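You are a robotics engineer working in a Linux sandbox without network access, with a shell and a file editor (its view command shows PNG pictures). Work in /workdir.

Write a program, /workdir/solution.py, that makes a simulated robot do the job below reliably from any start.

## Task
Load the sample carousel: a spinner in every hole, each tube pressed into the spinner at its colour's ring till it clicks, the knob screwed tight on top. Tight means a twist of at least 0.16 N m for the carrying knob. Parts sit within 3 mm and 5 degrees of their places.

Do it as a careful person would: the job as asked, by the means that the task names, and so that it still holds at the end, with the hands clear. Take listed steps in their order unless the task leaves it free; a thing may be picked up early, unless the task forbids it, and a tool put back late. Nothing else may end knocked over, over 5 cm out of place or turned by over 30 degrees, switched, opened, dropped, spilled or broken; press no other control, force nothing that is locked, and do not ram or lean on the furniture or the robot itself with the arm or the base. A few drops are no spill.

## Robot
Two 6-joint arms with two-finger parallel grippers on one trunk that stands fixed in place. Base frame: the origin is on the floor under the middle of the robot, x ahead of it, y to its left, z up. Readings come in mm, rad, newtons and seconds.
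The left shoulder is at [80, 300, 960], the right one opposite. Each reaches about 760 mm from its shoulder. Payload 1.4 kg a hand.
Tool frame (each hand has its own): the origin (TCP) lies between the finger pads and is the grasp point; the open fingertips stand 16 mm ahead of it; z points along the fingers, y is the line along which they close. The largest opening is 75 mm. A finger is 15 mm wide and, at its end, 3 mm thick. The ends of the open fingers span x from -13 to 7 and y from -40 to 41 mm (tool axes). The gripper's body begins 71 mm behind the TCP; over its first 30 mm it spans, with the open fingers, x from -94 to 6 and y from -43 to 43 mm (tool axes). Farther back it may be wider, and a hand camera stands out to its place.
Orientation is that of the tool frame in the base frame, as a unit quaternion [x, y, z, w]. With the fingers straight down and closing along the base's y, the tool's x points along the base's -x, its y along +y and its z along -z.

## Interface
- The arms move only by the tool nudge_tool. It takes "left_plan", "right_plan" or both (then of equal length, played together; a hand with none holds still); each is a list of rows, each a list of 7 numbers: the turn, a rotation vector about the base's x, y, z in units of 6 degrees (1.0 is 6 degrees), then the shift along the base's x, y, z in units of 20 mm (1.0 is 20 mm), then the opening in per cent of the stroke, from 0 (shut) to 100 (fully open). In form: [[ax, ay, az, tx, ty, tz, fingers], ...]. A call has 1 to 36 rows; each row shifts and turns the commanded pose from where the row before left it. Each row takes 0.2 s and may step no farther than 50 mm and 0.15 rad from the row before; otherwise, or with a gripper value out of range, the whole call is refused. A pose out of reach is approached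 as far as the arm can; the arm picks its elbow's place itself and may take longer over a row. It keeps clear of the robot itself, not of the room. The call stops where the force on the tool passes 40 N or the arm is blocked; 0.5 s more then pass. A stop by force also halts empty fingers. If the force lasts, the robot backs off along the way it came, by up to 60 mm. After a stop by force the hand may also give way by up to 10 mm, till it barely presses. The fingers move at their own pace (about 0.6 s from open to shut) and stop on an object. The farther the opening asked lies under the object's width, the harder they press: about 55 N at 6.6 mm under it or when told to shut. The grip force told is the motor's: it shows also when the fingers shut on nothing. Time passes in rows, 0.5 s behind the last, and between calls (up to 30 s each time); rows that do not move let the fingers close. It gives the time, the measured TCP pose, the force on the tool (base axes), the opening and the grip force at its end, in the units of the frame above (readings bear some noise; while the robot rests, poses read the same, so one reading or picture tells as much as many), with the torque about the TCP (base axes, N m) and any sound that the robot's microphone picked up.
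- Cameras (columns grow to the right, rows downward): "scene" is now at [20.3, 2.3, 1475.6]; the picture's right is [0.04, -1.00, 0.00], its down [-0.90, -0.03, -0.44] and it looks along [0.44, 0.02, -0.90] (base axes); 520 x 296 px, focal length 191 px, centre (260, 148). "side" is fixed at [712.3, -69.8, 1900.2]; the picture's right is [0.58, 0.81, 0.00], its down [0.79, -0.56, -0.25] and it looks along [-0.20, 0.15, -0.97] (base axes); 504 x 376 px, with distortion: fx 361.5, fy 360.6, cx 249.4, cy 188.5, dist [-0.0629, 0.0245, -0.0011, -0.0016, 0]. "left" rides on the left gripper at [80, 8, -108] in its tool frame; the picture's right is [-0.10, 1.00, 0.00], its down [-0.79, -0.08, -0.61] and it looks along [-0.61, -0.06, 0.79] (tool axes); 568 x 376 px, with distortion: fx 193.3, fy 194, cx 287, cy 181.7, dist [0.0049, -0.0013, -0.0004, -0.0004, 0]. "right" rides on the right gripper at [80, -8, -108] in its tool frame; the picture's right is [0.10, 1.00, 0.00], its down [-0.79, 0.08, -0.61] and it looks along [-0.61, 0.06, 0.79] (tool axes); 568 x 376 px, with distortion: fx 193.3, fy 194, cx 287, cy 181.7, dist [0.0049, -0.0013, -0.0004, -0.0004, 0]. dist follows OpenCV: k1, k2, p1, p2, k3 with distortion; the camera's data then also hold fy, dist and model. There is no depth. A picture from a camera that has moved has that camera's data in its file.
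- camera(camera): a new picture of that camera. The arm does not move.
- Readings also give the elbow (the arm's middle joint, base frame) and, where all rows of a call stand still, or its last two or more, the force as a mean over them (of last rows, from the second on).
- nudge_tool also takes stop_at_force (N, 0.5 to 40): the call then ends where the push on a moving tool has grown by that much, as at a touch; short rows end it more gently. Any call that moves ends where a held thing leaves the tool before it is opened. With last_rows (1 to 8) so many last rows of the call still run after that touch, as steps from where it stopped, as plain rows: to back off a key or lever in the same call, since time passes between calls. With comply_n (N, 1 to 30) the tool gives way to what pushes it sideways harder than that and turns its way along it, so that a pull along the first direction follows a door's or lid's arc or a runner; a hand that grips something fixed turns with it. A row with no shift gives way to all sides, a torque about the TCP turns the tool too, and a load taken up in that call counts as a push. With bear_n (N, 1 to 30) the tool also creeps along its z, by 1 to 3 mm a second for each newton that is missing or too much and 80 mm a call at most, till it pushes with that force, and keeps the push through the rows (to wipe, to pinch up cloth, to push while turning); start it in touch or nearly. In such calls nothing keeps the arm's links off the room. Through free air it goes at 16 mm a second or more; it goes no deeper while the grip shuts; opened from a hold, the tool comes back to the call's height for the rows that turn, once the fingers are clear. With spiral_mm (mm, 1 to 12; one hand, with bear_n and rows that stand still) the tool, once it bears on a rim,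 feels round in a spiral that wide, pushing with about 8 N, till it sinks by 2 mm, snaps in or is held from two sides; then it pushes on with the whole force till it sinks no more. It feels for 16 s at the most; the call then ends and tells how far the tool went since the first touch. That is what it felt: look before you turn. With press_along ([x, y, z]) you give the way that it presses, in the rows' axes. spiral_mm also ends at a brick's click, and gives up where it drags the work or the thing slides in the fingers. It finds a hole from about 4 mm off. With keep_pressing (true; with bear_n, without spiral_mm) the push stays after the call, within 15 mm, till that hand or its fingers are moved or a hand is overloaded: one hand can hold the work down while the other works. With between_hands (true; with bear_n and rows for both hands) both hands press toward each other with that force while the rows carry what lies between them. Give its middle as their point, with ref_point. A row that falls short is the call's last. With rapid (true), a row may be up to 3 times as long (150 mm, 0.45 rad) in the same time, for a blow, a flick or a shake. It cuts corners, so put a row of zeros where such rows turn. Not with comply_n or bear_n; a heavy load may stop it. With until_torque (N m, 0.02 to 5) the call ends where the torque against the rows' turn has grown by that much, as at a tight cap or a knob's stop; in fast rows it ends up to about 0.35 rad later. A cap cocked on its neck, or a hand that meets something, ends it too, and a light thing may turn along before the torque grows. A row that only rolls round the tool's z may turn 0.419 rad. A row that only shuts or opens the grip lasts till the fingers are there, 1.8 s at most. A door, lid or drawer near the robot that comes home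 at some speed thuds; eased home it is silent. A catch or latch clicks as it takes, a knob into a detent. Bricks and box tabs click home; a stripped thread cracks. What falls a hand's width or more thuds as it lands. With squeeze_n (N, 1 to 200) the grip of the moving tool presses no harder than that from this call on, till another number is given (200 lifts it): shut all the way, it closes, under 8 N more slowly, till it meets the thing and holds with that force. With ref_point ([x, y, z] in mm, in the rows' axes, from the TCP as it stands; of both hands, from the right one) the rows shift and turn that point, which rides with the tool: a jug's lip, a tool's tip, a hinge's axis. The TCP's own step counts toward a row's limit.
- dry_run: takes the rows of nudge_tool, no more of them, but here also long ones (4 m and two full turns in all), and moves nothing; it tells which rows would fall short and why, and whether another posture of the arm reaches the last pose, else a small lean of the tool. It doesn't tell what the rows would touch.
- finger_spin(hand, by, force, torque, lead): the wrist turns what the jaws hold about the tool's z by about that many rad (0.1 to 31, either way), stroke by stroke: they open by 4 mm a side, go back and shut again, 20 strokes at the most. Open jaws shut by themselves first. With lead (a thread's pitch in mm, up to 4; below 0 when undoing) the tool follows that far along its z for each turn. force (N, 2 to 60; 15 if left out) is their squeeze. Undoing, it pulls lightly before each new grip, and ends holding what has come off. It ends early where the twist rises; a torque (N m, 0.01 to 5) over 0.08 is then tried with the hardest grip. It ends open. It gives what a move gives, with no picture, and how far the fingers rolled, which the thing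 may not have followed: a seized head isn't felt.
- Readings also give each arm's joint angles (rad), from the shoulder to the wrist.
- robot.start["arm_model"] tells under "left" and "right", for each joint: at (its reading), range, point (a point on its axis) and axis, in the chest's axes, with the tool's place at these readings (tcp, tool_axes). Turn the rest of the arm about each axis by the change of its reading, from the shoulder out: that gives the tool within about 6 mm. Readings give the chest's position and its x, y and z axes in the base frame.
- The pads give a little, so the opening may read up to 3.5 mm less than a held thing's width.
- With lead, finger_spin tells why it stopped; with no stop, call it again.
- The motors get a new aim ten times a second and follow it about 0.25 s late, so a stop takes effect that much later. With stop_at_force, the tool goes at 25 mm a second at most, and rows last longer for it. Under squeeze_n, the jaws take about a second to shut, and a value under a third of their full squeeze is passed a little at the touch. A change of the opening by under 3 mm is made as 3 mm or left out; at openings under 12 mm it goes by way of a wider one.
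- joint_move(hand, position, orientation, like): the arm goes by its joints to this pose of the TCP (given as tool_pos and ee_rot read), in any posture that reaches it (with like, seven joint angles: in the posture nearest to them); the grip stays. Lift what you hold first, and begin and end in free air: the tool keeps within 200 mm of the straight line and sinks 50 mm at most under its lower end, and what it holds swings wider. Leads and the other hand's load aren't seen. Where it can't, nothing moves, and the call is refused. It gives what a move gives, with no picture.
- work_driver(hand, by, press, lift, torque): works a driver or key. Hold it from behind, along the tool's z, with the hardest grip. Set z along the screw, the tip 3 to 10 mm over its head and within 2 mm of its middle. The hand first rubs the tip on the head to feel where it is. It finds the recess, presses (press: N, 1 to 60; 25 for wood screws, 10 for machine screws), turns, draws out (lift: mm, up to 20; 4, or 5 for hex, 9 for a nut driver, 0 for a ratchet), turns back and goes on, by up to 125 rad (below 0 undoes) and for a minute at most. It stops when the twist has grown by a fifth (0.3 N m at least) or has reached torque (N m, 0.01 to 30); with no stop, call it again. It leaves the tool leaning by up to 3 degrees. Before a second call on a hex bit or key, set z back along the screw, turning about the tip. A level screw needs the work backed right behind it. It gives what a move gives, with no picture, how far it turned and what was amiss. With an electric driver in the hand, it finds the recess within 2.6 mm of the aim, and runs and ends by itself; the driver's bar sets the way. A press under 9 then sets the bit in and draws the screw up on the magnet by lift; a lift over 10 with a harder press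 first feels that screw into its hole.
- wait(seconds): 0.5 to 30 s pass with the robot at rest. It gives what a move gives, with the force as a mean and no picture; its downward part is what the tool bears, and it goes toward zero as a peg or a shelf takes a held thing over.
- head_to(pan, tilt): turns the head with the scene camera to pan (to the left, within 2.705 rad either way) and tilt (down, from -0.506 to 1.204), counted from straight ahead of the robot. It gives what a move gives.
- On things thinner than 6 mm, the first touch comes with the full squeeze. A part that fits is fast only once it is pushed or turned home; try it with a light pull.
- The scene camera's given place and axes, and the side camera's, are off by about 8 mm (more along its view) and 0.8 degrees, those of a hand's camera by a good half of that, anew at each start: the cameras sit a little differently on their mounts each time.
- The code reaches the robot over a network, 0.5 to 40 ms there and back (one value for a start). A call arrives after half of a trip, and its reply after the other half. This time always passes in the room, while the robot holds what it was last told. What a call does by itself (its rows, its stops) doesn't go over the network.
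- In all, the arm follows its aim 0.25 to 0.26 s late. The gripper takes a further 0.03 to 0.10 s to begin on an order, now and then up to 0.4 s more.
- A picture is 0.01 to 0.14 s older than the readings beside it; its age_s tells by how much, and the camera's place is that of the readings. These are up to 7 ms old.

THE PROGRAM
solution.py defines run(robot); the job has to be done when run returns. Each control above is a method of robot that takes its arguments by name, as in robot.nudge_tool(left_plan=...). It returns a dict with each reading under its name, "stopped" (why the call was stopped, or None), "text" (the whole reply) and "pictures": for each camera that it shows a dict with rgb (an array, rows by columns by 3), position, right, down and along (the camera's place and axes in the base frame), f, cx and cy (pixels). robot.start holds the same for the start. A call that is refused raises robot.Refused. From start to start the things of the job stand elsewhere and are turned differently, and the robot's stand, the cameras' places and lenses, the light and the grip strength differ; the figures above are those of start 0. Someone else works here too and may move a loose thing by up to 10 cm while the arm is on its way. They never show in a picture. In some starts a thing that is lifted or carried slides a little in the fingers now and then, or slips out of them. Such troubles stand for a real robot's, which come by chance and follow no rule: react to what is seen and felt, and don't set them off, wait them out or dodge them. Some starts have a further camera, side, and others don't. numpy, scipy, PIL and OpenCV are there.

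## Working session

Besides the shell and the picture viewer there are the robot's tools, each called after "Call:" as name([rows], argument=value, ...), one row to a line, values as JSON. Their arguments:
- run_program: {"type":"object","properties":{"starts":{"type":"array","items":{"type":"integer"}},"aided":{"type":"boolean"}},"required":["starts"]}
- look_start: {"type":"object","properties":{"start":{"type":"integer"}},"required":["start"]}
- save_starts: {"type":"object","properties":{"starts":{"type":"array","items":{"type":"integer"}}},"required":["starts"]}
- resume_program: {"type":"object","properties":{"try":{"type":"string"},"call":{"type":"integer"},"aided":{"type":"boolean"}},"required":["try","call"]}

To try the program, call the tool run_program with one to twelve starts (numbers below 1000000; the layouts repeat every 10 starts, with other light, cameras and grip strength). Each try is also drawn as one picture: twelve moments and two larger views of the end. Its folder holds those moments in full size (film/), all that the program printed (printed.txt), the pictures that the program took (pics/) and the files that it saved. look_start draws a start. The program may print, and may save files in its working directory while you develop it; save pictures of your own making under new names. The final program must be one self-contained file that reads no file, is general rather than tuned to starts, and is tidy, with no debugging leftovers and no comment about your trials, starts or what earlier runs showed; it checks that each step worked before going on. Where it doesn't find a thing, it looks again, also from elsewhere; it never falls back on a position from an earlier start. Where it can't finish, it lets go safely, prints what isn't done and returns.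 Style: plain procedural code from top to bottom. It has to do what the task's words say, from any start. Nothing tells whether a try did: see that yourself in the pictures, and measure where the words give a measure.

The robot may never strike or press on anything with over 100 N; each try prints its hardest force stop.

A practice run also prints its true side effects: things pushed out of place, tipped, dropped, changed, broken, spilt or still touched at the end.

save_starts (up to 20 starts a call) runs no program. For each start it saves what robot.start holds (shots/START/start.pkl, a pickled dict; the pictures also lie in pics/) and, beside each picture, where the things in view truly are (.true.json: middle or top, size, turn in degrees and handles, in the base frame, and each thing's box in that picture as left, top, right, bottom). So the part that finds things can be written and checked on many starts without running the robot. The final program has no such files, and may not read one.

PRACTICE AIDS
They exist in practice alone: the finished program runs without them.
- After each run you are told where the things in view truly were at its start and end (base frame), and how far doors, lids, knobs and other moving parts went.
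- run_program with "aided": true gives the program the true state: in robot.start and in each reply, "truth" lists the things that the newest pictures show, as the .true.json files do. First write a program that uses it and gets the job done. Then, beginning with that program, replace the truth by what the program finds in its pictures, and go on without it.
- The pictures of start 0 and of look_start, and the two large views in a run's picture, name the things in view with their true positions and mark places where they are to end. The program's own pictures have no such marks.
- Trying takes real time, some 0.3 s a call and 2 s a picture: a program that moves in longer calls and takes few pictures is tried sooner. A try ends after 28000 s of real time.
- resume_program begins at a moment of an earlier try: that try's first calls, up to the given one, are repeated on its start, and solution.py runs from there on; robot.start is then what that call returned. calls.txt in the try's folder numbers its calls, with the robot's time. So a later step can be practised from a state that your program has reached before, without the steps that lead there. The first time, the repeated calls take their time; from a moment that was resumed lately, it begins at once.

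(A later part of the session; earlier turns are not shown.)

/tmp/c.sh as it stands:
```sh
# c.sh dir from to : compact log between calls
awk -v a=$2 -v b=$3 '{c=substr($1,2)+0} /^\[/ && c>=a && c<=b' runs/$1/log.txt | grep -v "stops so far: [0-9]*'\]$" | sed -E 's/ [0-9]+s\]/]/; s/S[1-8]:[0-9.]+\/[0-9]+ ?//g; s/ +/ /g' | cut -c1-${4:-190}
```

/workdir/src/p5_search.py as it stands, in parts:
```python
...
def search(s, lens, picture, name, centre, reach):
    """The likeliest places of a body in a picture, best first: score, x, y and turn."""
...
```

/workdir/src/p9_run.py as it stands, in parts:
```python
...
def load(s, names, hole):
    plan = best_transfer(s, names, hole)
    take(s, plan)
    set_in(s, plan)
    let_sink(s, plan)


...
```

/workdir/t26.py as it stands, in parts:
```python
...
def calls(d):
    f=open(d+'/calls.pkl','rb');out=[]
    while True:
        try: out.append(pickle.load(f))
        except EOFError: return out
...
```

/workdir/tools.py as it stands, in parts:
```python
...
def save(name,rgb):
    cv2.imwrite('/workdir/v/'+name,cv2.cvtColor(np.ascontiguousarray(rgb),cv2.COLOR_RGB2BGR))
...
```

View /workdir/runs/030_start90/film.png

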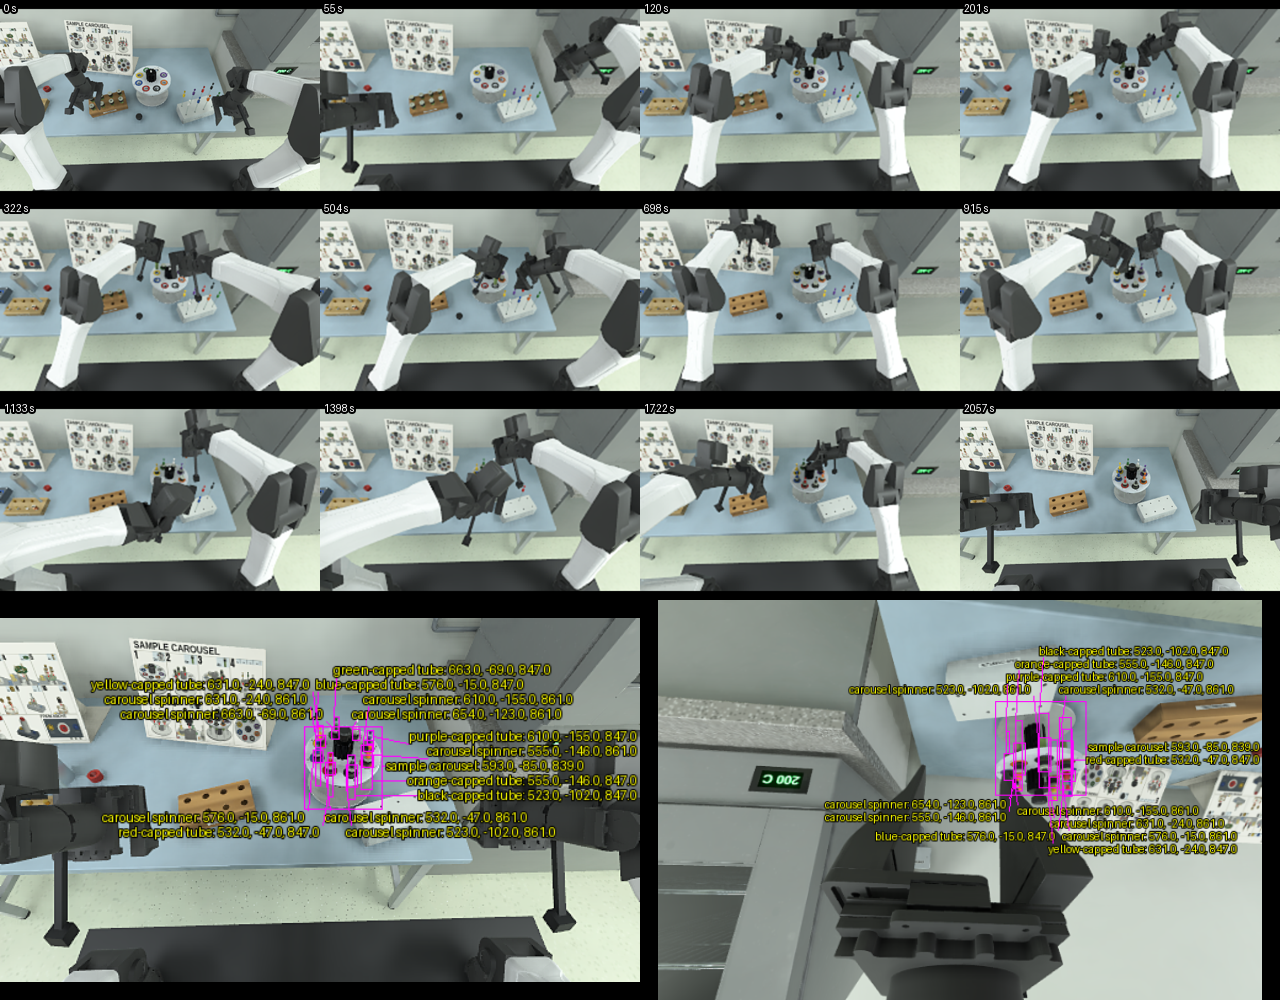

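```bash
cd /workdir && grep -E "overview|recognise" runs/030_start90/log.txt | head -8 | cut -c1-170; for n in 88 93 89; do echo == $n; grep -E "piece|STROKE|TIGHTEN" runs/030_start$n/log.txt | tail -22 | sed -E 's/ [0-9]+s\]/]/; s/ +/ /g' | cut -c1-175; done
```

```text
[10 23s] overview scene carousel [  0.82 599.71  26.18   2.72   0.22 683.71 178.18   5.65]
[10 24s] overview scene spinner rack [  0.85 515.71 282.18   1.83   0.29 531.71 218.18   1.78]
[10 25s] overview scene tube rack [   0.65  459.71 -221.82    1.83    0.41  559.71   38.18    1.15]
[10 25s] overview scene knob [  0.87 423.71 102.18   0.     0.54 895.71 450.18   0.  ]
[14 40s] recognise left carousel [  0.84 595.71 -77.82   2.72] shares [0.95 0.95 0.95] of 354.00
[16 46s] recognise left carousel [  0.81 594.65 -67.94   2.78] shares [0.9 0.9 0.9] of 384.00
[19 62s] recognise right carousel [  0.83 602.97 -68.42   2.78] shares [0.9  0.89 0.89] of 405.00
[21 68s] recognise right tube rack [   0.58  443.71 -221.82    1.88] shares [0.81 0.83 0.82] of 95.00
== 88
[956] piece [0.03, 0.02, 0.06] F [3.9, -2.7, -1.6] dragged 0.02 [588.06 65.94] open 34.70 short [-1.08 -0.2 -0.83] [ 0.01 -0.07 0. 0.4 -0.25 -0.18]
[958] piece [-0.07, 0.0, 0.09] F [-1.7, -1.0, 0.0] dragged 0.06 [587.3 65.3] open 34.70 short [-1.22 -0.2 1.46] [-0.09 -0.21 -0.46 1.18 -0.64 -0.35]
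[960] piece [-0.03, -0.02, 0.07] F [-3.6, -0.3, -0.3] dragged 0.07 [587.44 65.32] open 34.70 short [-0.94 0.46 1.45] [-0.1 -0.18 -0.24 0.72 -0.36 -0.18]
[962] piece [-0.02, -0.02, 0.11] F [-3.4, -0.8, -0.2] dragged 0.03 [588.04 65.81] open 34.70 short [-0.88 0.35 2.16] [-0.13 -0.08 -0.33 0.63 -0.56 -0.21]
[964] piece [0.03, 0.19, 0.04] F [-5.2, -1.6, -0.7] dragged -0.00 [587.93 65.82] open 34.70 short [-0.63 -0.11 1.12] [ 0. 0.43 -1.13 1.36 -0.21 -1.03]
[966] STROKE height 1.78 resisted False carousel [587.93 65.82 157.97]
[974] piece [-0.17, 0.03, 0.08] F [3.7, -2.5, -1.0] dragged 0.12 [587.82 65.66] open 34.60 short [-1.02 -0.79 -1.62] [ 0.1 0.12 -0.09 0.35 -0.2 -0.43]
[976] piece [-0.22, -0.04, 0.13] F [3.4, -2.9, -1.1] dragged 0.06 [587.74 65.66] open 34.60 short [-0.69 -0.48 0.12] [ 0.03 -0.11 0.05 0.12 -0.32 -0.63]
[978] piece [-0.14, 0.0, 0.1] F [3.6, -2.0, -0.5] dragged 0.08 [587.71 65.64] open 34.60 short [-1.01 -0.12 -0.14] [ 0.07 -0.18 0.43 -0.39 -0.08 -0.54]
[980] piece [-0.13, 0.05, 0.04] F [-1.8, 0.4, -0.7] dragged 0.08 [587.73 65.71] open 34.60 short [-0.43 0.24 1.74] [-0.06 -0.19 -0.4 0.92 -0.35 -0.6 ]
[982] piece [0.0, 0.06, 0.08] F [-2.3, -0.3, 0.3] dragged 0.11 [587.77 65.65] open 34.60 short [-0.85 -0.64 1.41] [-0.01 -0.11 -0.19 0.45 -0.5 -0.57]
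[984] piece [0.0, 0.09, 0.08] F [-4.3, -0.8, 0.1] dragged 0.08 [587.73 65.65] open 34.60 short [-0.45 -0.34 1.65] [ 0.01 -0.06 -0.32 0.55 -0.25 -0.48]
[986] piece [-0.02, 0.24, 0.03] F [-5.3, -2.9, -0.5] dragged 0.05 [587.7 65.67] open 34.60 short [ 0.06 -0.32 1.2 ] [ 0.06 -0.02 -0.3 0.47 0.06 -1.01]
[988] STROKE height 1.31 resisted False carousel [587.7 65.67 157.93]
[997] piece [-0.21, -0.05, 0.09] F [2.3, -2.9, 0.5] dragged 0.06 [587.79 65.55] open 34.90 short [-0.12 -0.89 -0.98] [ 0.07 0.19 -0.18 0.07 -0.2 -0.76]
[999] piece [-0.27, 0.06, 0.07] F [1.9, -1.0, 0.4] dragged -0.01 [587.7 65.54] open 34.90 short [-0.04 -0.17 -0.58] [-0.01 0. 0.23 -0.42 -0.32 -0.92]
[1001] piece [-0.14, 0.08, 0.06] F [1.9, -1.9, -0.2] dragged 0.06 [587.71 65.61] open 34.90 short [ 0.14 -0.74 -0.37] [ 0.08 0.14 -0.25 0.24 -0.08 -0.62]
[1003] piece [-0.12, 0.04, 0.18] F [-2.1, 0.5, -0.1] dragged 0.06 [587.68 65.59] open 34.90 short [ 0.26 -0.25 1.64] [ 0.06 -0.13 -0.04 -0.03 0.06 -0.47]
[1005] piece [0.0, 0.02, 0.34] F [-4.5, -1.3, 0.5] dragged -0.02 [587.82 65.53] open 34.90 short [ 0.52 -0.58 1.57] [-0.04 0.1 -0.52 0.51 -0.53 -0.91]
[1007] STROKE height 0.85 resisted True carousel [587.82 65.53 157.96]
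[1015] piece [-0.1, 0.0, 0.31] F [3.2, -3.7, -0.4] dragged 0.01 [587.77 65.69] open 34.60 short [-0.79 -1.16 -0.32] [ 0.1 0.03 -0.16 0.22 -0.46 -1.36]
[1017] STROKE height 0.47 resisted True carousel [587.77 65.69 157.93]
== 93
[1051] piece [0.05, 0.23, 0.1] F [-4.8, -0.9, -0.1] dragged 0.02 [570.14 67.89] open 34.90 short [-0.36 2. 0.17] [-0.13 0.24 -0.72 1.14 0.1 -0.95]
[1053] STROKE height 1.67 resisted False carousel [570.14 67.89 151.09]
[1060] piece [-0.06, -0.07, 0.07] F [3.9, -3.3, 0.2] dragged -0.01 [570.18 67.87] open 34.70 short [-1.09 -0.37 -1.34] [ 0.11 0.12 -0.07 0.3 0.07 -0.11]
[1062] piece [-0.07, -0.03, 0.11] F [4.0, -2.7, -1.3] dragged 0.01 [570.18 67.91] open 34.70 short [-1.71 0.12 -1.62] [ 0.16 -0.06 0.25 0.17 0.27 -0.27]
[1064] piece [-0.09, -0.05, 0.09] F [-2.9, 0.5, 0.1] dragged 0.03 [570.18 67.91] open 34.70 short [-1.27 1.25 0.54] [ 0.11 -0.39 0.39 0.09 0.62 -0.07]
[1066] piece [-0.04, 0.13, 0.08] F [-4.0, -0.7, 0.5] dragged 0.00 [570.16 67.95] open 34.70 short [-1.18 1.3 0.8 ] [ 0.04 -0.08 -0.41 1.05 0.34 -0.66]
[1068] piece [0.03, 0.11, 0.08] F [-3.4, -0.7, -1.1] dragged 0.01 [570.15 67.97] open 34.50 short [-0.44 1.72 -0.12] [-0.06 0.07 -0.36 0.81 0.26 -0.93]
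[1070] STROKE height 1.36 resisted False carousel [570.15 67.97 151.1 ]
[1077] piece [0.01, -0.02, 0.05] F [4.4, -2.5, 0.8] dragged 0.01 [570.16 68.04] open 34.90 short [-0.91 -0.81 -0.85] [ 0.1 0.06 -0.02 0.18 -0.04 0.04]
[1079] piece [0.06, 0.02, 0.09] F [4.6, -1.4, -1.0] dragged 0.02 [570.14 68.08] open 34.90 short [-1.1 -0.59 -0.65] [ 0.15 0.05 -0.11 0.36 0.19 0.08]
[1081] piece [0.12, -0.06, 0.1] F [-4.2, -0.4, 0.6] dragged 0.03 [570.16 68.08] open 34.90 short [-1. 0.26 1.18] [ 0.03 -0.33 0.28 -0.01 0.08 -0.02]
[1083] piece [0.09, -0.03, 0.06] F [-4.2, 0.6, -0.1] dragged 0.02 [570.16 68.08] open 34.90 short [-1.03 -0.71 1.54] [ 0.07 -0.32 0.27 -0.12 -0.08 0.05]
[1085] piece [0.13, 0.05, 0.09] F [-5.9, -1.1, -0.8] dragged 0.03 [570.15 68.09] open 34.90 short [-0.26 0.26 0.72] [-0.04 0.15 -0.46 0.57 -0.16 -0.48]
[1087] STROKE height 0.98 resisted False carousel [570.15 68.09 151.1 ]
[1094] piece [-0.06, -0.1, 0.12] F [2.4, -2.0, 0.8] dragged 0.02 [570.08 67.97] open 34.50 short [-1.15 -0.9 -1.28] [ 0.22 0.11 0.01 0.15 0.28 -0.09]
[1096] piece [0.03, 0.11, 0.1] F [4.3, -2.4, 1.3] dragged 0.02 [570.05 68.04] open 34.50 short [-1.02 -0.93 -0.67] [ 0.25 0.01 0.05 0.1 0.39 -0.11]
[1098] piece [0.09, -0.01, 0.12] F [-4.0, -0.4, -0.7] dragged 0.03 [570.06 68.04] open 34.50 short [-1.05 -0.55 0.75] [ 0.11 -0.25 0.24 -0.05 0.1 0.05]
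[1100] piece [0.1, 0.02, 0.14] F [-4.9, 1.1, 0.2] dragged 0.02 [570.08 68.06] open 34.50 short [-1.09 -0.17 0.65] [ 0.02 -0.12 -0.01 0.31 -0.17 -0.34]
[1102] piece [0.15, 0.02, 0.35] F [-5.3, -0.9, -0.8] dragged 0.02 [570.07 68.08] open 34.70 short [-0.87 0.4 0.98] [ 0.01 -0.51 0.69 -0.16 -0.04 -0.97]
[1104] STROKE height 0.62 resisted True carousel [570.07 68.08 151.1 ]
[1111] piece [-0.08, -0.05, 0.32] F [4.4, -2.7, 0.2] dragged 0.03 [570.06 68.14] open 34.50 short [-2.38 -0.95 -0.39] [ 0.25 -0.02 -0.09 0.46 -0.18 -1.64]
[1113] STROKE height 0.35 resisted True carousel [570.06 68.14 151.11]
== 89
[902] piece [0.09, -0.15, 0.11] F [-2.3, -2.4, 0.5] dragged -0.01 [370.34 429.43] open 34.50 short [ 0.68 -0.97 0.4 ] [ 0.29 -0.15 0.18 -0.31 0.13 -0.16]
[904] piece [0.04, 0.07, 0.05] F [-2.5, -3.5, 0.6] dragged -0.01 [370.38 429.46] open 34.50 short [ 0.7 -1.35 -0.5 ] [ 0.16 -0.16 0.5 -0.73 -0.27 -0.16]
[906] piece [0.0, 0.21, 0.09] F [-1.5, -1.6, 0.5] dragged 0.02 [370.37 429.56] open 34.50 short [ 0.59 -1.79 -0.89] [ 0.27 -0.08 0.37 -0.36 -0.16 -0.48]
[908] piece [-0.05, 0.25, 0.05] F [-0.1, -2.8, -0.3] dragged 0.03 [370.15 428.5 ] open 34.50 short [ 0.69 -2.05 -0.66] [ 0.21 -0.34 0.72 -0.67 -0.35 -0.65]
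[910] STROKE height 2.10 resisted False carousel [370.15 428.5 199.14]
[917] piece [-0.01, -0.05, 0.06] F [1.3, -1.9, 0.1] dragged 0.02 [370.21 429.09] open 34.50 short [ 0.12 -0.31 -0.21] [ 0.03 0.06 -0.05 0.02 -0.12 -0.33]
[919] piece [0.0, 0.01, 0.07] F [2.1, 0.0, 0.0] dragged 0.03 [370.21 429.16] open 34.50 short [ 0.19 -0.51 -0.37] [ 0.01 0.07 -0.07 0.11 -0.2 -0.06]
[921] piece [-0.01, -0.01, 0.05] F [3.1, 0.1, -0.3] dragged 0.03 [370.2 429.21] open 34.50 short [ 0.2 -0.5 -0.32] [ 0. 0.02 0.05 -0.05 -0.19 0. ]
[923] piece [0.11, 0.04, 0.09] F [-2.9, -3.4, -0.4] dragged 0.01 [370.26 429.21] open 34.50 short [ 0.57 -1.37 -0.54] [ 0.19 0.1 0.01 -0.01 -0.1 0.11]
[925] piece [0.15, 0.03, 0.08] F [-2.6, -3.9, 1.0] dragged 0.03 [370.31 429.22] open 34.50 short [ 1.14 -1.6 -0.09] [ 0.25 0.13 -0.01 -0.13 -0.22 -0.03]
[927] piece [0.15, 0.06, 0.06] F [-1.8, -3.1, -0.4] dragged 0.03 [370.29 429.26] open 34.50 short [ 0.92 -1.5 -0.65] [ 0.26 0. 0.25 -0.42 -0.13 0.01]
[929] piece [0.0, 0.18, 0.07] F [-0.8, -2.0, 0.6] dragged 0.03 [370.26 429.29] open 34.50 short [ 0.52 -1.29 -0.84] [ 0.2 0.19 0.01 0.15 -0.11 -0.64]
[931] STROKE height 1.60 resisted False carousel [370.26 429.29 199.16]
[938] piece [0.06, -0.15, 0.09] F [1.7, -1.4, 1.2] dragged 0.04 [370.21 428.82] open 35.00 short [ 0.3 -0.38 0.11] [ 0. 0.13 -0.26 0.25 -0.22 -0.43]
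[940] piece [-0.06, -0.03, 0.06] F [2.3, 0.4, 0.4] dragged 0.06 [370.2 428.86] open 35.00 short [ 0.94 -0.89 0.4 ] [ 0.1 0.1 -0.23 0.13 -0.3 -0.48]
[942] piece [-0.01, -0.01, 0.06] F [2.2, -0.7, 0.0] dragged 0.06 [370.22 428.88] open 35.00 short [ 0.45 -0.95 -0.8 ] [ 0.49 0.08 0.22 -0.35 0.62 0.03]
[944] piece [-0.08, -0.03, 0.05] F [-2.0, -3.0, 0.7] dragged 0.03 [370.24 428.85] open 35.00 short [ 0.77 -0.97 -0.4 ] [ 0.18 0.14 -0. -0.1 -0.12 -0.27]
[946] piece [0.09, 0.05, 0.25] F [-2.5, -3.5, 1.0] dragged 0.05 [370.27 428.85] open 35.00 short [ 1.2 -1.18 -0.17] [ 0.09 0.06 0.24 -0.5 -0.6 -0.8 ]
[948] piece [-0.12, 0.15, 0.53] F [-0.6, -3.1, 0.2] dragged 0.09 [370.22 428.93] open 35.00 short [ 0.52 -1.22 0.14] [ 0.27 0.01 -0.13 0.67 -0.28 -2.87]
[950] STROKE height 1.21 resisted True carousel [370.22 428.93 199.11]
[957] piece [-0.1, -0.13, 0.67] F [2.4, -2.1, -0.9] dragged 0.23 [370.04 428.57] open 34.70 short [-0.68 -2.02 0.46] [ 0.31 -0.1 -0.17 0.19 -0.49 -2.89]
[959] STROKE height 0.81 resisted True carousel [370.04 428.57 198.93]
```

```bash
cd /workdir && cat > knobs.py <<'EOF'
import re,glob,sys,numpy as np
for d in sorted(sum((glob.glob('runs/%s_*'%p) for p in sys.argv[1:]),[])):
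    try: L=open(d+'/log.txt').read().splitlines()
    except: continue
    strokes=[];cur=[]
    for l in L:
        m=re.search(r'piece \[.*?, .*?, (.*?)\] F (\[.*?\]) dragged (\S+)',l)
        if m: cur.append((float(m[1]),float(m[3]),np.hypot(*eval(m[2])[:2])))
        if 'STROKE' in l: strokes.append((cur,'resisted True' in l));cur=[]
    if len(strokes)<4: continue
    free=[p[0] for c,r in strokes if not r for p in c]
    res=[c[-1] for c,r in strokes if r]
    print(d[5:],'free %.2f (90%% %.2f)'%(np.median(free),np.percentile(free,90)),'strokes',len(strokes),' '.join('[%.2f drag %.1f F %.0f]'%p for p in res),'crack' if any('crack' in l for l in L) else '')
EOF
python knobs.py 025 026 027 028 029 030
```

```text
numpy/_core/fromnumeric.py:3860: RuntimeWarning: Mean of empty slice.
  return _methods._mean(a, axis=axis, dtype=dtype,
numpy/_core/_methods.py:144: RuntimeWarning: invalid value encountered in scalar divide
  ret = ret.dtype.type(ret / rcount)
Traceback (most recent call last):
  File "/workdir/knobs.py", line 13, in <module>
    print(d[5:],'free %.2f (90%% %.2f)'%(np.median(free),np.percentile(free,90)),'strokes',len(strokes),' '.join('[%.2f drag %.1f F %.0f]'%p for p in res),'crack' if any('crack' in l for l in L) else '')
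                                                         ~~~~~~~~~~~~~^^^^^^^^^
IndexError: index -1 is out of bounds for axis 0 with size 0
```

```bash
cd /workdir && sed -i 's/    res=\[c\[-1\] for c,r in strokes if r\]/    if not free: continue\n    res=[c[-1] for c,r in strokes if r and c]/' knobs.py && python knobs.py 025 026 027 028 029 030
```

```text
026_start60 free 0.08 (90% 0.10) strokes 18 [0.37 drag 0.1 F 6] [0.57 drag 0.0 F 10] 
026_start62 free 0.07 (90% 0.11) strokes 18 [0.25 drag 6.3 F 5] [0.49 drag 3.1 F 5] 
026_start63 free 0.09 (90% 0.12) strokes 18 [0.34 drag 0.1 F 3] [0.42 drag 4.2 F 4] 
026_start65 free 0.08 (90% 0.12) strokes 20 [0.32 drag 1.2 F 5] [0.35 drag 5.3 F 3] 
026_start69 free 0.07 (90% 0.09) strokes 17 [0.42 drag 0.2 F 3] [0.40 drag 0.8 F 4] 
026_start70 free 0.07 (90% 0.10) strokes 19 [0.66 drag 4.3 F 5] [0.57 drag 3.2 F 4] 
026_start74 free 0.07 (90% 0.10) strokes 19 [0.39 drag 2.4 F 5] [0.26 drag 4.8 F 4] 
026_start77 free 0.06 (90% 0.09) strokes 18 [0.47 drag 0.4 F 6] [0.34 drag 2.8 F 4] 
026_start78 free 0.08 (90% 0.12) strokes 19 [0.32 drag 0.1 F 3] [0.37 drag 0.1 F 6] 
026_start84 free 0.07 (90% 0.09) strokes 18 [0.33 drag 0.2 F 6] [0.30 drag 5.2 F 3] 
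028_start64 free 0.06 (90% 0.10) strokes 19 [0.39 drag 0.4 F 3] [0.34 drag 0.2 F 8] 
028_start67 free 0.06 (90% 0.10) strokes 19 [0.32 drag 0.8 F 5] [0.44 drag 0.7 F 5] 
028_start68 free 0.08 (90% 0.10) strokes 19 [0.44 drag 0.1 F 5] [0.22 drag 4.4 F 3] 
028_start72 free 0.06 (90% 0.10) strokes 19 [0.18 drag 2.6 F 5] [0.60 drag 2.2 F 9] 
028_start73 free 0.08 (90% 0.11) strokes 19 [0.62 drag 2.4 F 5] [0.52 drag 0.2 F 5] 
028_start79 free 0.08 (90% 0.10) strokes 17 [0.44 drag -0.1 F 4] [0.49 drag -0.1 F 2] 
028_start80 free 0.07 (90% 0.09) strokes 18 [0.68 drag 0.4 F 7] [0.52 drag 2.2 F 4] 
028_start86 free 0.07 (90% 0.10) strokes 22 [0.39 drag 1.7 F 5] [0.55 drag 3.4 F 5] 
028_start91 free 0.07 (90% 0.11) strokes 20 [0.45 drag 4.4 F 6] [0.38 drag 3.8 F 6] 
028_start96 free 0.06 (90% 0.10) strokes 21 [0.55 drag 0.0 F 8] [0.53 drag 1.4 F 9] 
030_start82 free 0.07 (90% 0.10) strokes 20 [0.33 drag 0.5 F 5] [0.56 drag 4.2 F 5] 
030_start83 free 0.07 (90% 0.09) strokes 20 [0.65 drag 0.1 F 4] [0.36 drag 5.7 F 3] 
030_start85 free 0.06 (90% 0.10) strokes 20 [0.36 drag 0.3 F 5] [0.61 drag 2.9 F 7] 
030_start87 free 0.06 (90% 0.11) strokes 18 [0.33 drag 0.1 F 3] [0.54 drag 2.4 F 5] 
030_start88 free 0.08 (90% 0.10) strokes 19 [0.34 drag -0.0 F 5] [0.31 drag 0.0 F 5] 
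030_start89 free 0.07 (90% 0.10) strokes 17 [0.53 drag 0.1 F 3] [0.67 drag 0.2 F 3] 
030_start90 free 0.05 (90% 0.09) strokes 18 [0.33 drag 1.4 F 5] [0.33 drag 7.9 F 5] 
030_start92 free 0.07 (90% 0.09) strokes 19 [0.28 drag 2.9 F 5] [0.60 drag 2.1 F 10] 
030_start93 free 0.08 (90% 0.11) strokes 21 [0.35 drag 0.0 F 5] [0.32 drag 0.0 F 5] 
030_start94 free 0.07 (90% 0.11) strokes 19 [0.40 drag 0.0 F 7] [0.33 drag 5.1 F 3] 
030_start97 free 0.08 (90% 0.10) strokes 19 [0.56 drag 3.0 F 8] [0.36 drag 1.7 F 5] 
```

```bash
cd /workdir && echo ==85; sh /tmp/c.sh 030_start85 876 892 200; echo ==93; sh /tmp/c.sh 030_start93 874 888 200; echo ==97; sh /tmp/c.sh 030_start97 352 364 200; grep -A12 "SETBACK press" runs/030_start97/log.txt | grep -E "line [0-9]+, in" | sed 's/.*, in //' | tr '\n' ' '
```

```text
==85
[876] look right blackT:0.37/19 blueT:0.75/32 carousel:0.82/65 greenT:0.61/28 knob:0.67/27 orangeT:0.42/12 purpleT:0.76/17 redT:0.77/31 Srack:0.75/51 whiteT:0.93/14 ROOTS carousel:0.68/402 Srack:0.75/
[876] SEATED knob [ 0.79 86. 0.67 27. ] [0.02 0.12 0.4 0.21 0.29]
[876] TIGHTEN left 78.00 120.00
[877] follow right n 24 move [-14.21 -75.4 71.56 13.58 45.42 38.79] miss [ 0. 0.23 -0.17 0.23 0.01 0. ] mm [-0.2 -0.03 -0.1 ]
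[879] follow left n 15 move [18.82 9.66 -4.7 -9.83 94.92 55.92] miss [-0.14 -0.84 2.75 -1.52 -0.33 -0.11] mm [-0.72 1.95 -6.17]
[880] look left blackT:0.32/66 blueT:0.84/51 carousel:0.37/46 knob:0.78/106 orangeT:0.80/85 purpleT:0.78/50 redT:0.65/68 whiteT:1.00/22 yellowT:0.66/47 ROOTS carousel:0.67/778 
[880] hidden 0.00
[880] view right az 40.00 dist 450.00 q [ 22.17 -5. 95.78 45.16 77.98 -14.77]
[881] follow right n 12 move [ 22.29 34.88 -27.12 -15.23 -11.91 -14.77] miss [-0.29 -0.1 0.59 -0.47 -0.06 -0.13] mm [ 0.75 -1.65 -2.21]
[882] look right blackT:0.63/30 blueT:0.64/28 carousel:0.67/231 greenT:0.62/13 knob:0.73/15 orangeT:0.70/27 purpleT:0.70/30 redT:0.34/29 Srack:0.69/49 whiteT:0.93/29 yellowT:0.00/29 ROOTS carousel:0.6
[883] look right blackT:0.67/30 blueT:0.64/28 carousel:0.68/231 greenT:0.69/13 knob:0.79/14 orangeT:0.63/27 purpleT:0.70/30 redT:0.41/29 Srack:0.65/49 whiteT:0.97/29 yellowT:0.00/29 ROOTS carousel:0.6
[884] look left blackT:0.31/64 blueT:0.82/51 carousel:0.37/46 knob:0.79/106 orangeT:0.80/85 purpleT:0.74/50 redT:0.71/68 whiteT:1.00/24 yellowT:0.70/47 ROOTS carousel:0.68/776 
[885] follow left n 3 move [ 0.2 0.09 5.08 -4.91 0.85 0.57] miss [ 0.03 0.6 -0.04 -0.25 -0.17 -0.11] mm [ 0.34 -0.91 -5.68]
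[886] follow left n 1 move [-0.05 -0.65 -0.03 0.18 0.12 0.01] miss [-0.07 0.25 0.43 1.08 0.23 -0.01] mm [-2.49 3.36 -6.39]
[887] follow left n 1 move [ 0.08 -0.25 -0.47 -1.09 -0.37 -0.02] miss [ 0.04 -1.36 0.75 -2. -0.03 0.02] mm [ 1.87 -2.12 12.41]
[888] SETBACK tighten_knob () the knob is not between the fingers 
[890] follow left n 5 move [ 0.03 1.2 -10.23 9.08 0.01 -0.02] miss [-0.03 0.8 1.01 -0.89 -0.3 0.02] mm [ 1.03 -0.98 -13.2 ]
[890] TIGHTEN right 78.00 120.00
[892] follow left n 33 move [ -39.71 -102.33 88.29 29.05 -71.52 -33.98] miss [-0.17 -0.17 0.23 -0.34 -0.1 -0.29] mm [ 0.58 0.51 -0.2 ]
==93
[874] look left blackT:0.30/10 blueT:0.83/29 carousel:0.76/215 greenT:1.00/30 redT:0.90/30 tube rack:0.84/51 yellowT:0.76/29 ROOTS carousel:0.71/611 tube rack:0.84/51 
[874] piece [-0.1, -0.05, -0.06] F [-3.4, -5.5, -0.5] dragged 0.07 [571.08 66.95] open 34.90 short [3.21 1.17 0.05] [-0.28 0.6 -1.38 0.78 -0.75 0.94]
[876] STROKE height 6.71 resisted False carousel [571.08 66.95 150.95]
[878] follow right n 16 move [ -27.52 4.12 -10.04 8.86 -140.21 -70.04] miss [-0.1 0.87 0.02 0.82 0.17 -0.15] mm [ -0.43 -1.55 -10.66]
[879] look left blackT:0.86/28 blueT:0.79/28 carousel:0.81/223 greenT:1.00/30 knob:0.11/18 orangeT:0.39/28 redT:0.90/30 tube rack:0.80/51 yellowT:0.79/29 ROOTS carousel:0.74/695 tube rack:0.80/51 
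[880] look right blackT:0.83/12 carousel:0.39/224 greenT:0.91/47 knob:0.64/56 orangeT:0.34/119 purpleT:0.38/159 redT:0.86/49 whiteT:1.00/53 ROOTS carousel:0.53/1365 
[881] follow right n 2 move [ 0.21 -0.83 -0.04 -1. -0.18 0.1 ] miss [ 0.01 -0.37 -1.45 -0.21 0.18 0.07] mm [ 2.86 1.12 12.77]
[882] follow right n 2 move [-0.02 0.45 1.52 0.22 -0.19 -0.05] miss [ 0.02 -0.05 -2.44 1.49 0.01 0.05] mm [ 0.85 0.55 12.79]
[883] follow right n 2 move [-0.02 0.04 2.44 -1.51 -0.01 -0.05] miss [ 0.02 -0.16 -2.33 0.59 0.01 -0.01] mm [ 2.36 1.19 14.8 ]
[884] TEXT nudge_tool stopped in row 1 (right hand): the held thing left the tool; the commanded pose is now the measured one ['stopped in row 1 (right hand): the held thing left the tool; the command
[885] SETBACK tighten_knob () the right arm stopped: stopped in row 1 (right hand): the held thing left the tool; the commanded pose is now the measured one 
[887] follow right n 3 move [ -0.02 2.73 -10.07 7.45 0. -0.03] miss [ 0.02 -0.32 -1.33 0.12 -0. -0.09] mm [ 0.55 0.44 11.07]
[887] TIGHTEN left 48.00 102.00
==97
[352] look left blackT:0.83/30 blueT:0.89/28 carousel:0.66/79 greenT:0.95/20 orangeT:0.91/22 purpleT:0.79/28 redT:0.77/30 tube rack:0.40/15 whiteT:0.46/13 yellowT:0.70/30 glass:1.00/136 ROOTS tube rac
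[352] ENTER [ 1.45 -0.21 -7.68] F [0.6, -0.4, 0.0] in hand [-1.11 -0.11 -0.59 -0.09 0.25]
[353] follow right n 24 move [ -0.18 9.24 9.25 -17.94 -0.08 0.17] miss [ 0.13 -0.02 0.14 -0.16 0.08 -0.17] mm [-0.62 1.09 -0.32]
[353] LOWERED [ -0.44 -0.27 -125.25] of 123.55 [-0.1, 0.2, 0.3]
[355] follow right n 4 move [ 0.04 -3.12 -0.82 3.93 -0.02 0.01] miss [-0.04 0.09 -0.33 -0.32 -0.09 0.1 ] mm [1.12 0.2 2.68]
[356] look left blackT:0.75/12 blueT:0.79/29 carousel:0.54/79 greenT:0.90/20 orangeT:0.77/22 purpleT:0.71/28 redT:0.62/29 tube rack:0.40/15 whiteT:0.95/21 yellowT:0.70/30 ROOTS tube rack:0.71/185 caro
[357] look right carousel:0.57/74 whiteT:1.00/33 ROOTS carousel:0.53/486 
[357] SEATED white tube [ 0.95 21. 1. 33. ] [ 0.14 0.09 2.49 -0.36 -0.07]
[357] PRESS white tube right 0.84 177.00 66.00
[358] follow left n 29 move [ -8.31 -92.13 79.81 22.75 57. 37.99] miss [-0.4 -0.29 -0.29 -0.06 -0.68 -0.52] mm [ 0.49 -0.2 2.72]
[360] follow right n 8 move [ 4.76 0.08 -23.31 46.46 20.04 -5.89] miss [ 0.05 3.24 0.16 -0.85 0.07 0.22] mm [ 0.03 0.65 -36.03]
[361] SETBACK press ('white tube',) the right hand met something 
[361] PRESS white tube right 0.93 177.00 63.00
[362] follow right n 5 move [ 5.73 0.53 -11.07 15.56 26.89 10.69] miss [ 0.06 2.45 0.07 -1.06 -0.02 0.03] mm [ 1.43 1.62 -25.61]
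[363] look right carousel:0.43/135 whiteT:1.00/46 ROOTS carousel:0.45/579 
[364] follow right n 1 move [-0.12 -3.23 9. -8.16 -0.09 -0.28] miss [-0.05 -0.89 2.29 -0.66 -0.08 0.17] mm [-3.69 -2.25 -4.89]
persist press come_near go_first 
```

```bash
cd /workdir && echo ==82; sh /tmp/c.sh 030_start82 953 966 220; echo ==93; sh /tmp/c.sh 030_start93 828 842 220; echo ==85; sh /tmp/c.sh 030_start85 338 350 220
```

```text
==82
[954] STROKE height 3.42 resisted False carousel [612.08 35.97 161.3 ]
[957] follow left n 16 move [ 29.04 -0.22 -0.59 2.22 145.97 85.69] miss [ 0.01 0.8 -1.88 0.53 -0.27 0.08] mm [ 2.37 -2.67 1.96]
[958] look right blackT:0.23/26 blueT:0.59/22 carousel:0.72/213 greenT:1.00/11 knob:0.75/12 orangeT:0.72/32 purpleT:0.83/30 redT:0.63/30 Srack:1.00/54 whiteT:1.00/26 yellowT:0.82/22 ROOTS carousel:0.68/708 Srack:1.00/54 
[959] look left blackT:0.17/138 blueT:0.27/60 carousel:0.15/74 knob:0.12/72 orangeT:0.22/126 purpleT:0.06/35 redT:0.27/97 whiteT:1.00/18 ROOTS carousel:0.22/1184 MISSING {'carousel'}
[959] SETBACK tighten_knob () the carousel is not where it was 
[960] follow left n 5 move [ -0.03 2.39 -12.65 10.28 0.01 0.02] miss [ 0.03 -0.55 -0.07 0.66 -0.01 0.21] mm [-1.36 0.76 4.89]
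[961] recognise left carousel [ 0.35 712.27 107.99 0.16] shares [0.11 0.11 0.12] of 537.00
[961] recognise left carousel [ 0.27 732.27 115.99 1.1 ] shares [0.08 0.08 0.09] of 681.00
[961] recognise left carousel [ 0.1 700.27 55.99 2.83] shares [0.07 0.07 0.06] of 662.00
[962] recognise right carousel [ 0.83 612.27 35.99 2.83] shares [0.69 0.69 0.69] of 736.00
[962] TIGHTEN right 78.00 108.00
[964] follow left n 34 move [ -41.02 -103.82 95. 19.94 -71.29 -42.51] miss [0.17 0. 0.11 0.06 0.41 0.4 ] mm [-0.48 0.31 -0.79]
[966] follow right n 26 move [ -1.33 78.03 -84.34 -4.89 -48.23 -12.98] miss [-0.04 -0.63 0.63 -1.41 0.22 0.32] mm [ 2.02 -0.12 5.39]
==93
[829] follow left n 25 move [ 24.54 12.5 -19.37 17.5 112.85 114.66] miss [-0.02 0.17 -0.62 0.32 -0.15 -0.18] mm [ 0.18 -0.24 1.14]
[830] look left blackT:0.73/44 blueT:0.51/39 carousel:0.62/82 greenT:0.67/21 knob:0.60/98 orangeT:0.62/55 purpleT:0.88/64 redT:0.64/56 whiteT:0.96/27 yellowT:0.57/21 ROOTS carousel:0.65/723 
[830] hidden 0.00
[830] view right az 50.00 dist 450.00 q [ 18.61 -9.27 100.09 38.41 62.8 -17.4 ]
[831] follow right n 11 move [ 18.61 31.01 -23.09 -21.58 -27.5 -17.68] miss [-0.11 -0.24 0.52 -0.42 0.11 -0.02] mm [ 0.18 -1.01 -1.06]
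[832] look right blackT:0.04/25 blueT:0.83/30 carousel:0.78/227 greenT:1.00/30 knob:0.96/28 orangeT:0.87/31 purpleT:0.94/32 redT:0.86/29 Srack:0.67/52 whiteT:0.94/18 ROOTS carousel:0.75/734 Srack:0.67/52 
[833] look right blackT:0.12/25 blueT:0.83/30 carousel:0.75/227 greenT:1.00/30 knob:0.96/28 orangeT:0.84/31 purpleT:0.94/32 redT:0.90/29 Srack:0.67/52 whiteT:0.95/21 ROOTS carousel:0.74/738 Srack:0.67/52 
[834] look left blackT:0.10/51 blueT:0.03/38 carousel:0.11/82 greenT:0.21/19 knob:0.06/98 orangeT:0.09/57 purpleT:0.08/64 redT:0.03/59 yellowT:0.16/19 ROOTS carousel:0.10/724 MISSING {'carousel'}
[834] SETBACK tighten_knob () the carousel is not where it was 
[835] recognise left carousel [ 0.64 573.56 70.28 2.67] shares [0.63 0.62 0.62] of 809.00
[835] TIGHTEN right 78.00 120.00
[837] follow left n 33 move [-36.33 -98.03 91.5 -7.85 -61.09 -65.72] miss [ 0.69 0. -0.29 -0.29 0.58 0.57] mm [ 1.74 -1.1 2.28]
[839] follow right n 24 move [ 4.03 75.61 -72.96 -5.87 -44.88 -15.39] miss [-0.14 -1.64 2.09 -3.41 0.19 0.72] mm [ 3.66 -0.15 9.88]
[840] look right blackT:0.39/38 carousel:0.18/22 greenT:0.75/40 knob:0.74/101 orangeT:0.18/60 purpleT:0.30/60 redT:0.85/46 whiteT:1.00/18 yellowT:0.62/39 ROOTS carousel:0.50/543 
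[841] hidden 0.00
[841] view left az -40.00 dist 450.00 q [ 0.77 -14.99 103.83 55.64 63.25 -29.28]
[842] follow left n 8 move [ 0.2 25.12 -19.19 -4.24 -27.28 -29.79] miss [ 0.32 -0.02 0.45 -0.52 -0.05 0.17] mm [ 0.25 -1.91 -1.64]
==85
[338] look right carousel:0.83/223 Srack:0.59/66 ROOTS carousel:0.72/606 Srack:0.59/66 
[338] SEATED spinner 4 [ 0.69 136. 0.75 63. ] [-0.22 -0.15 1.07 0.03 1.42]
[338] PLAN white tube to 4 right cost 2.60 tilt 87.00 depth 123.55
[341] follow left n 22 move [-27.22 -73.22 39.71 40.28 -1.1 1.32] miss [-0.57 -0.4 0. 0.06 -0.22 0.52] mm [-0.73 0.91 1.11]
[343] follow right n 33 move [ 42.97 5.38 46.63 -57.91 116.41 52.03] miss [0.34 1.21 0.98 1.53 0.36 1.78] mm [ -4.31 -6.13 -10.47]
[344] look right blackT:0.00/17 blueT:0.10/58 carousel:0.32/93 greenT:0.00/48 orangeT:0.04/50 purpleT:0.08/49 redT:0.00/48 tube rack:0.05/37 yellowT:0.00/36 ROOTS carousel:0.17/330 tube rack:0.04/347 MISSING {'carousel',
[344] SETBACK load_tube (4,) the tube rack is not where it was 
[345] follow right n 5 move [-0.09 -9.42 -1.86 11.25 0.02 -0.04] miss [-0.14 0.25 0.2 1.25 -0.2 -0.65] mm [-0.8 -3.45 -3.86]
[346] follow right n 5 move [ 0.01 -7.8 -3.18 11.03 0.05 0.16] miss [ 0.1 -1.08 0.66 -1. 0.46 -1.13] mm [-1.42 -2.93 3.82]
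[347] follow right n 5 move [-0.03 -5.96 -4.45 10.39 0.03 0.09] miss [-0.14 0.35 0.33 -2.19 -0.14 -1.41] mm [ 1.07 0.84 -0.56]
[348] recognise right carousel [ 0.53 537.19 -2.53 5.97] shares [0.3 0.3 0.3] of 218.00
[348] recognise right carousel [ 0.38 717.19 49.47 5.45] shares [0.22 0.2 0.21] of 255.00
[349] recognise left carousel [ 0.84 605.19 13.47 2.78] shares [0.73 0.73 0.72] of 433.00
```

```bash
cd /workdir && cat > misses.py <<'EOF'
import re,glob,sys,pickle,numpy as np
rows=[]
for d in sorted(sum((glob.glob('runs/%s_*'%p) for p in sys.argv[1:]),[])):
    try: L=open(d+'/log.txt').read().splitlines(); f=open(d+'/calls.pkl','rb')
    except: continue
    C={};since={'left':0,'right':0};S={}
    while True:
        try: n,name,kw,o=pickle.load(f)
        except Exception: break
        C[n]=o
        if name=='joint_move': since[kw['hand']]=0
        if name=='nudge_tool':
            for h in since:
                if h+'_plan' in kw: since[h]+=1
        S[n]=dict(since)
    for l in L:
        m=re.match(r'\[(\d+) \d+s\] follow (\w+) n (\d+) move \[(.*?)\] miss \[(.*?)\] mm \[(.*?)\]',l)
        if m:
            n=int(m[1]);q=np.degrees(np.array(C[n][m[2]+'_joint angles'])[[0,1,3,4,5,6]])
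            rows.append([int(d[:3]),int(d.split('start')[1]),n,int(m[3]),S[n][m[2]],*q,*map(float,m[4].split()),*map(float,m[5].split()),*map(float,m[6].split())])
R=np.array(rows);np.save('misses.npy',R)
mm=np.linalg.norm(R[:,-3:],axis=1);el=R[:,7]
print(len(R))
for a,b in ((0,25),(25,30),(30,35),(35,40),(40,45),(45,50),(50,55),(55,60),(60,70),(70,90),(90,180)):
    k=(el>=a)&(el<b)
    if k.any(): print(a,b,k.sum(),'med %.1f 90%% %.1f 99%% %.1f max %.1f'%(*np.percentile(mm[k],[50,90,99,100]),), '>10: %.1f%%'%(100*np.mean(mm[k]>10)))
np.set_printoptions(precision=1,suppress=True,linewidth=220)
for r in R[np.argsort(-mm)[:22]]: print(r[:5].astype(int),'q',r[5:11].round(),'move',r[11:17].round(),'miss',r[17:23],'mm',r[23:].round())
EOF
python misses.py 028 030
```

```text
Traceback (most recent call last):
  File "/workdir/misses.py", line 20, in <module>
    rows.append([int(d[:3]),int(d.split('start')[1]),n,int(m[3]),S[n][m[2]],*q,*map(float,m[4].split()),*map(float,m[5].split()),*map(float,m[6].split())])
                 ~~~^^^^^^^
ValueError: invalid literal for int() with base 10: 'run'
```

```bash
cd /workdir && sed -i 's/int(d\[:3\])/int(d[5:8])/' misses.py && python misses.py 028 030
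```

```text
7695
0 25 6 med 6.0 90% 9.7 99% 11.0 max 11.1 >10: 16.7%
25 30 13 med 5.1 90% 14.4 99% 16.2 max 16.4 >10: 38.5%
30 35 36 med 4.3 90% 13.0 99% 14.4 max 15.0 >10: 19.4%
35 40 162 med 3.3 90% 10.2 99% 24.1 max 31.2 >10: 11.1%
40 45 741 med 3.3 90% 6.9 99% 14.0 max 36.0 >10: 3.5%
45 50 565 med 3.0 90% 6.0 99% 9.2 max 17.7 >10: 0.9%
50 55 530 med 2.7 90% 5.3 99% 8.5 max 13.0 >10: 0.4%
55 60 425 med 2.6 90% 5.1 99% 8.8 max 11.6 >10: 0.2%
60 70 810 med 2.3 90% 5.0 99% 8.6 max 11.5 >10: 0.5%
70 90 1528 med 2.0 90% 4.2 99% 6.8 max 9.4 >10: 0.0%
90 180 2879 med 1.7 90% 3.6 99% 5.9 max 26.6 >10: 0.2%
[ 30  97 360   8   1] q [23. 63. 42. 18. 75. -7.] move [  5.   0. -23.  46.  20.  -6.] miss [ 0.1  3.2  0.2 -0.8  0.1  0.2] mm [  0.   1. -36.]
[ 28  67 442   7   1] q [23. 63. 40. 19. 75. -7.] move [  4.   1. -21.  40.  20.  -4.] miss [ 0.1  3.3 -0.8 -0.2  0.1  0.1] mm [  1.   1. -31.]
[ 30  89 259   6  28] q [ -9. -13. 145.  -7.  97.   5.] move [ 0.  3.  4. -6.  0.  0.] miss [-0.3 -1.9 -0.9 -2.2  0.1 -0. ] mm [13.  4. 23.]
[ 30  89 260   6  29] q [ -9. -13. 145.  -7.  97.   5.] move [ 0.  2.  1.  2. -0. -0.] miss [-0.2 -1.9 -0.9 -2.1  0.2  0. ] mm [13.  4. 23.]
[ 30  89 261   6  30] q [ -9. -13. 145.  -7.  97.   4.] move [ 0.  2.  1.  2. -0. -0.] miss [-0.2 -1.8 -0.9 -2.1  0.2 -0.1] mm [12.  4. 22.]
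[ 30  97 362   5   3] q [28. 64. 36. 24. 98.  4.] move [  6.   1. -11.  16.  27.  11.] miss [ 0.1  2.5  0.1 -1.1 -0.   0. ] mm [  1.   2. -26.]
[ 30  97 373   4  10] q [28. 63. 39. 22. 98.  4.] move [ 0.  0. -7.  7. -0.  0.] miss [-0.   1.7  0.7 -0.8  0.  -0. ] mm [ -0.  -1. -23.]
[ 30  87 452   7   1] q [23. 61. 43. 19. 75. -7.] move [  4.   0. -20.  39.  20.  -3.] miss [ 0.1  1.5  1.  -0.8 -0.   0.3] mm [ -2.   1. -22.]
[  30   85 1023    2    7] q [ 19.  61.  41.  17.  22. -34.] move [ 0. -0. -1.  0. -0. -0.] miss [ 0.  -1.5 -0.5 -0.2  0.  -0.2] mm [ 1.  1. 20.]
[ 30  82 355   8   1] q [ 23.  62.  39.  17.  74. -10.] move [  5.   2. -27.  47.  20.  -5.] miss [-0.2  0.4  2.2 -1.  -0.  -0.1] mm [ -1.  -3. -18.]
[ 30  85 951   1   2] q [ 19.  62.  40.  18.  22. -34.] move [ 0. -0. -0. -1. -0. -0.] miss [ 0.  -0.5 -2.   0.2 -0.   0. ] mm [ 3.  1. 18.]
[ 28  75 436   5   4] q [ 16.  68.  46.  -9.  33. -15.] move [ 0.  1.  6. -5.  0. -0.] miss [ 0.2  0.4  2.2 -1.1  0.4  0.2] mm [ -3.   1. -17.]
[ 30  94 766   4  15] q [ 17.  56.  28.  52.  57. -28.] move [  0.   4. -13.   9.  -0.   0.] miss [ 0.1 -1.6  0.4 -1.  -0.1 -0. ] mm [ 1. -1. 16.]
[ 28  91 311   1   4] q [ 65.  78.  39. -30. 126.   3.] move [ 1.  0. -0.  0.  0. -0.] miss [-0.2 -0.2 -1.8  0.3 -0.3 -0. ] mm [ 3. -2. 16.]
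[ 30  87 102   3  11] q [ 22.  61.  44.  13.  68. -10.] move [ 0. -0.  3. -4. -0.  1.] miss [-0.  -1.1 -0.7  0.8 -0.  -0. ] mm [ 1.  0. 16.]
[  30   85 1005    2   12] q [ 19.  63.  44.  17.  22. -33.] move [-0.  0.  2.  0.  0. -1.] miss [-0.   0.6  1.5  0.1 -0.2  0.2] mm [ -3.  -1. -16.]
[ 28  96 365  25   1] q [11. 54. 44. -8. 45.  2.] move [-48. -13.   0.  13. -71.  -0.] miss [-0.  -1.4  0.3 -0.4  0.1  0.1] mm [-3.  1. 15.]
[ 30  93 883   2   4] q [ 23.  66.  32.  27.  18. -34.] move [-0.  0.  2. -2. -0. -0.] miss [ 0.  -0.2 -2.3  0.6  0.  -0. ] mm [ 2.  1. 15.]
[ 30  87 806   3  14] q [ 20.  58.  25.  57.  56. -34.] move [ -0.   3. -10.   7.   0.  -0.] miss [-0.1 -0.3 -2.   0.4 -0.1  0. ] mm [ 3. -0. 15.]
[ 30  82 363   4   7] q [ 23.  61.  42.  15.  74. -10.] move [ 0. -0. -6.  6. -0.  0.] miss [-0.   0.3  1.7 -0.7  0.  -0. ] mm [ -2.  -1. -15.]
[  30   85 1004    1   11] q [ 19.  62.  40.  16.  22. -33.] move [ 0.  0.  0. -0.  0.  0.] miss [ 0.  -0.2 -1.7 -0.3 -0.   0.5] mm [ 3.  2. 14.]
[ 30  88 868  16   1] q [ 38.  56.  41.  52. 151.  57.] move [ 26.   0.  -1.   1. 125. 116.] miss [ 0.  -0.6 -1.5 -0.1 -0.3 -0.4] mm [ 3. -3. 13.]
```

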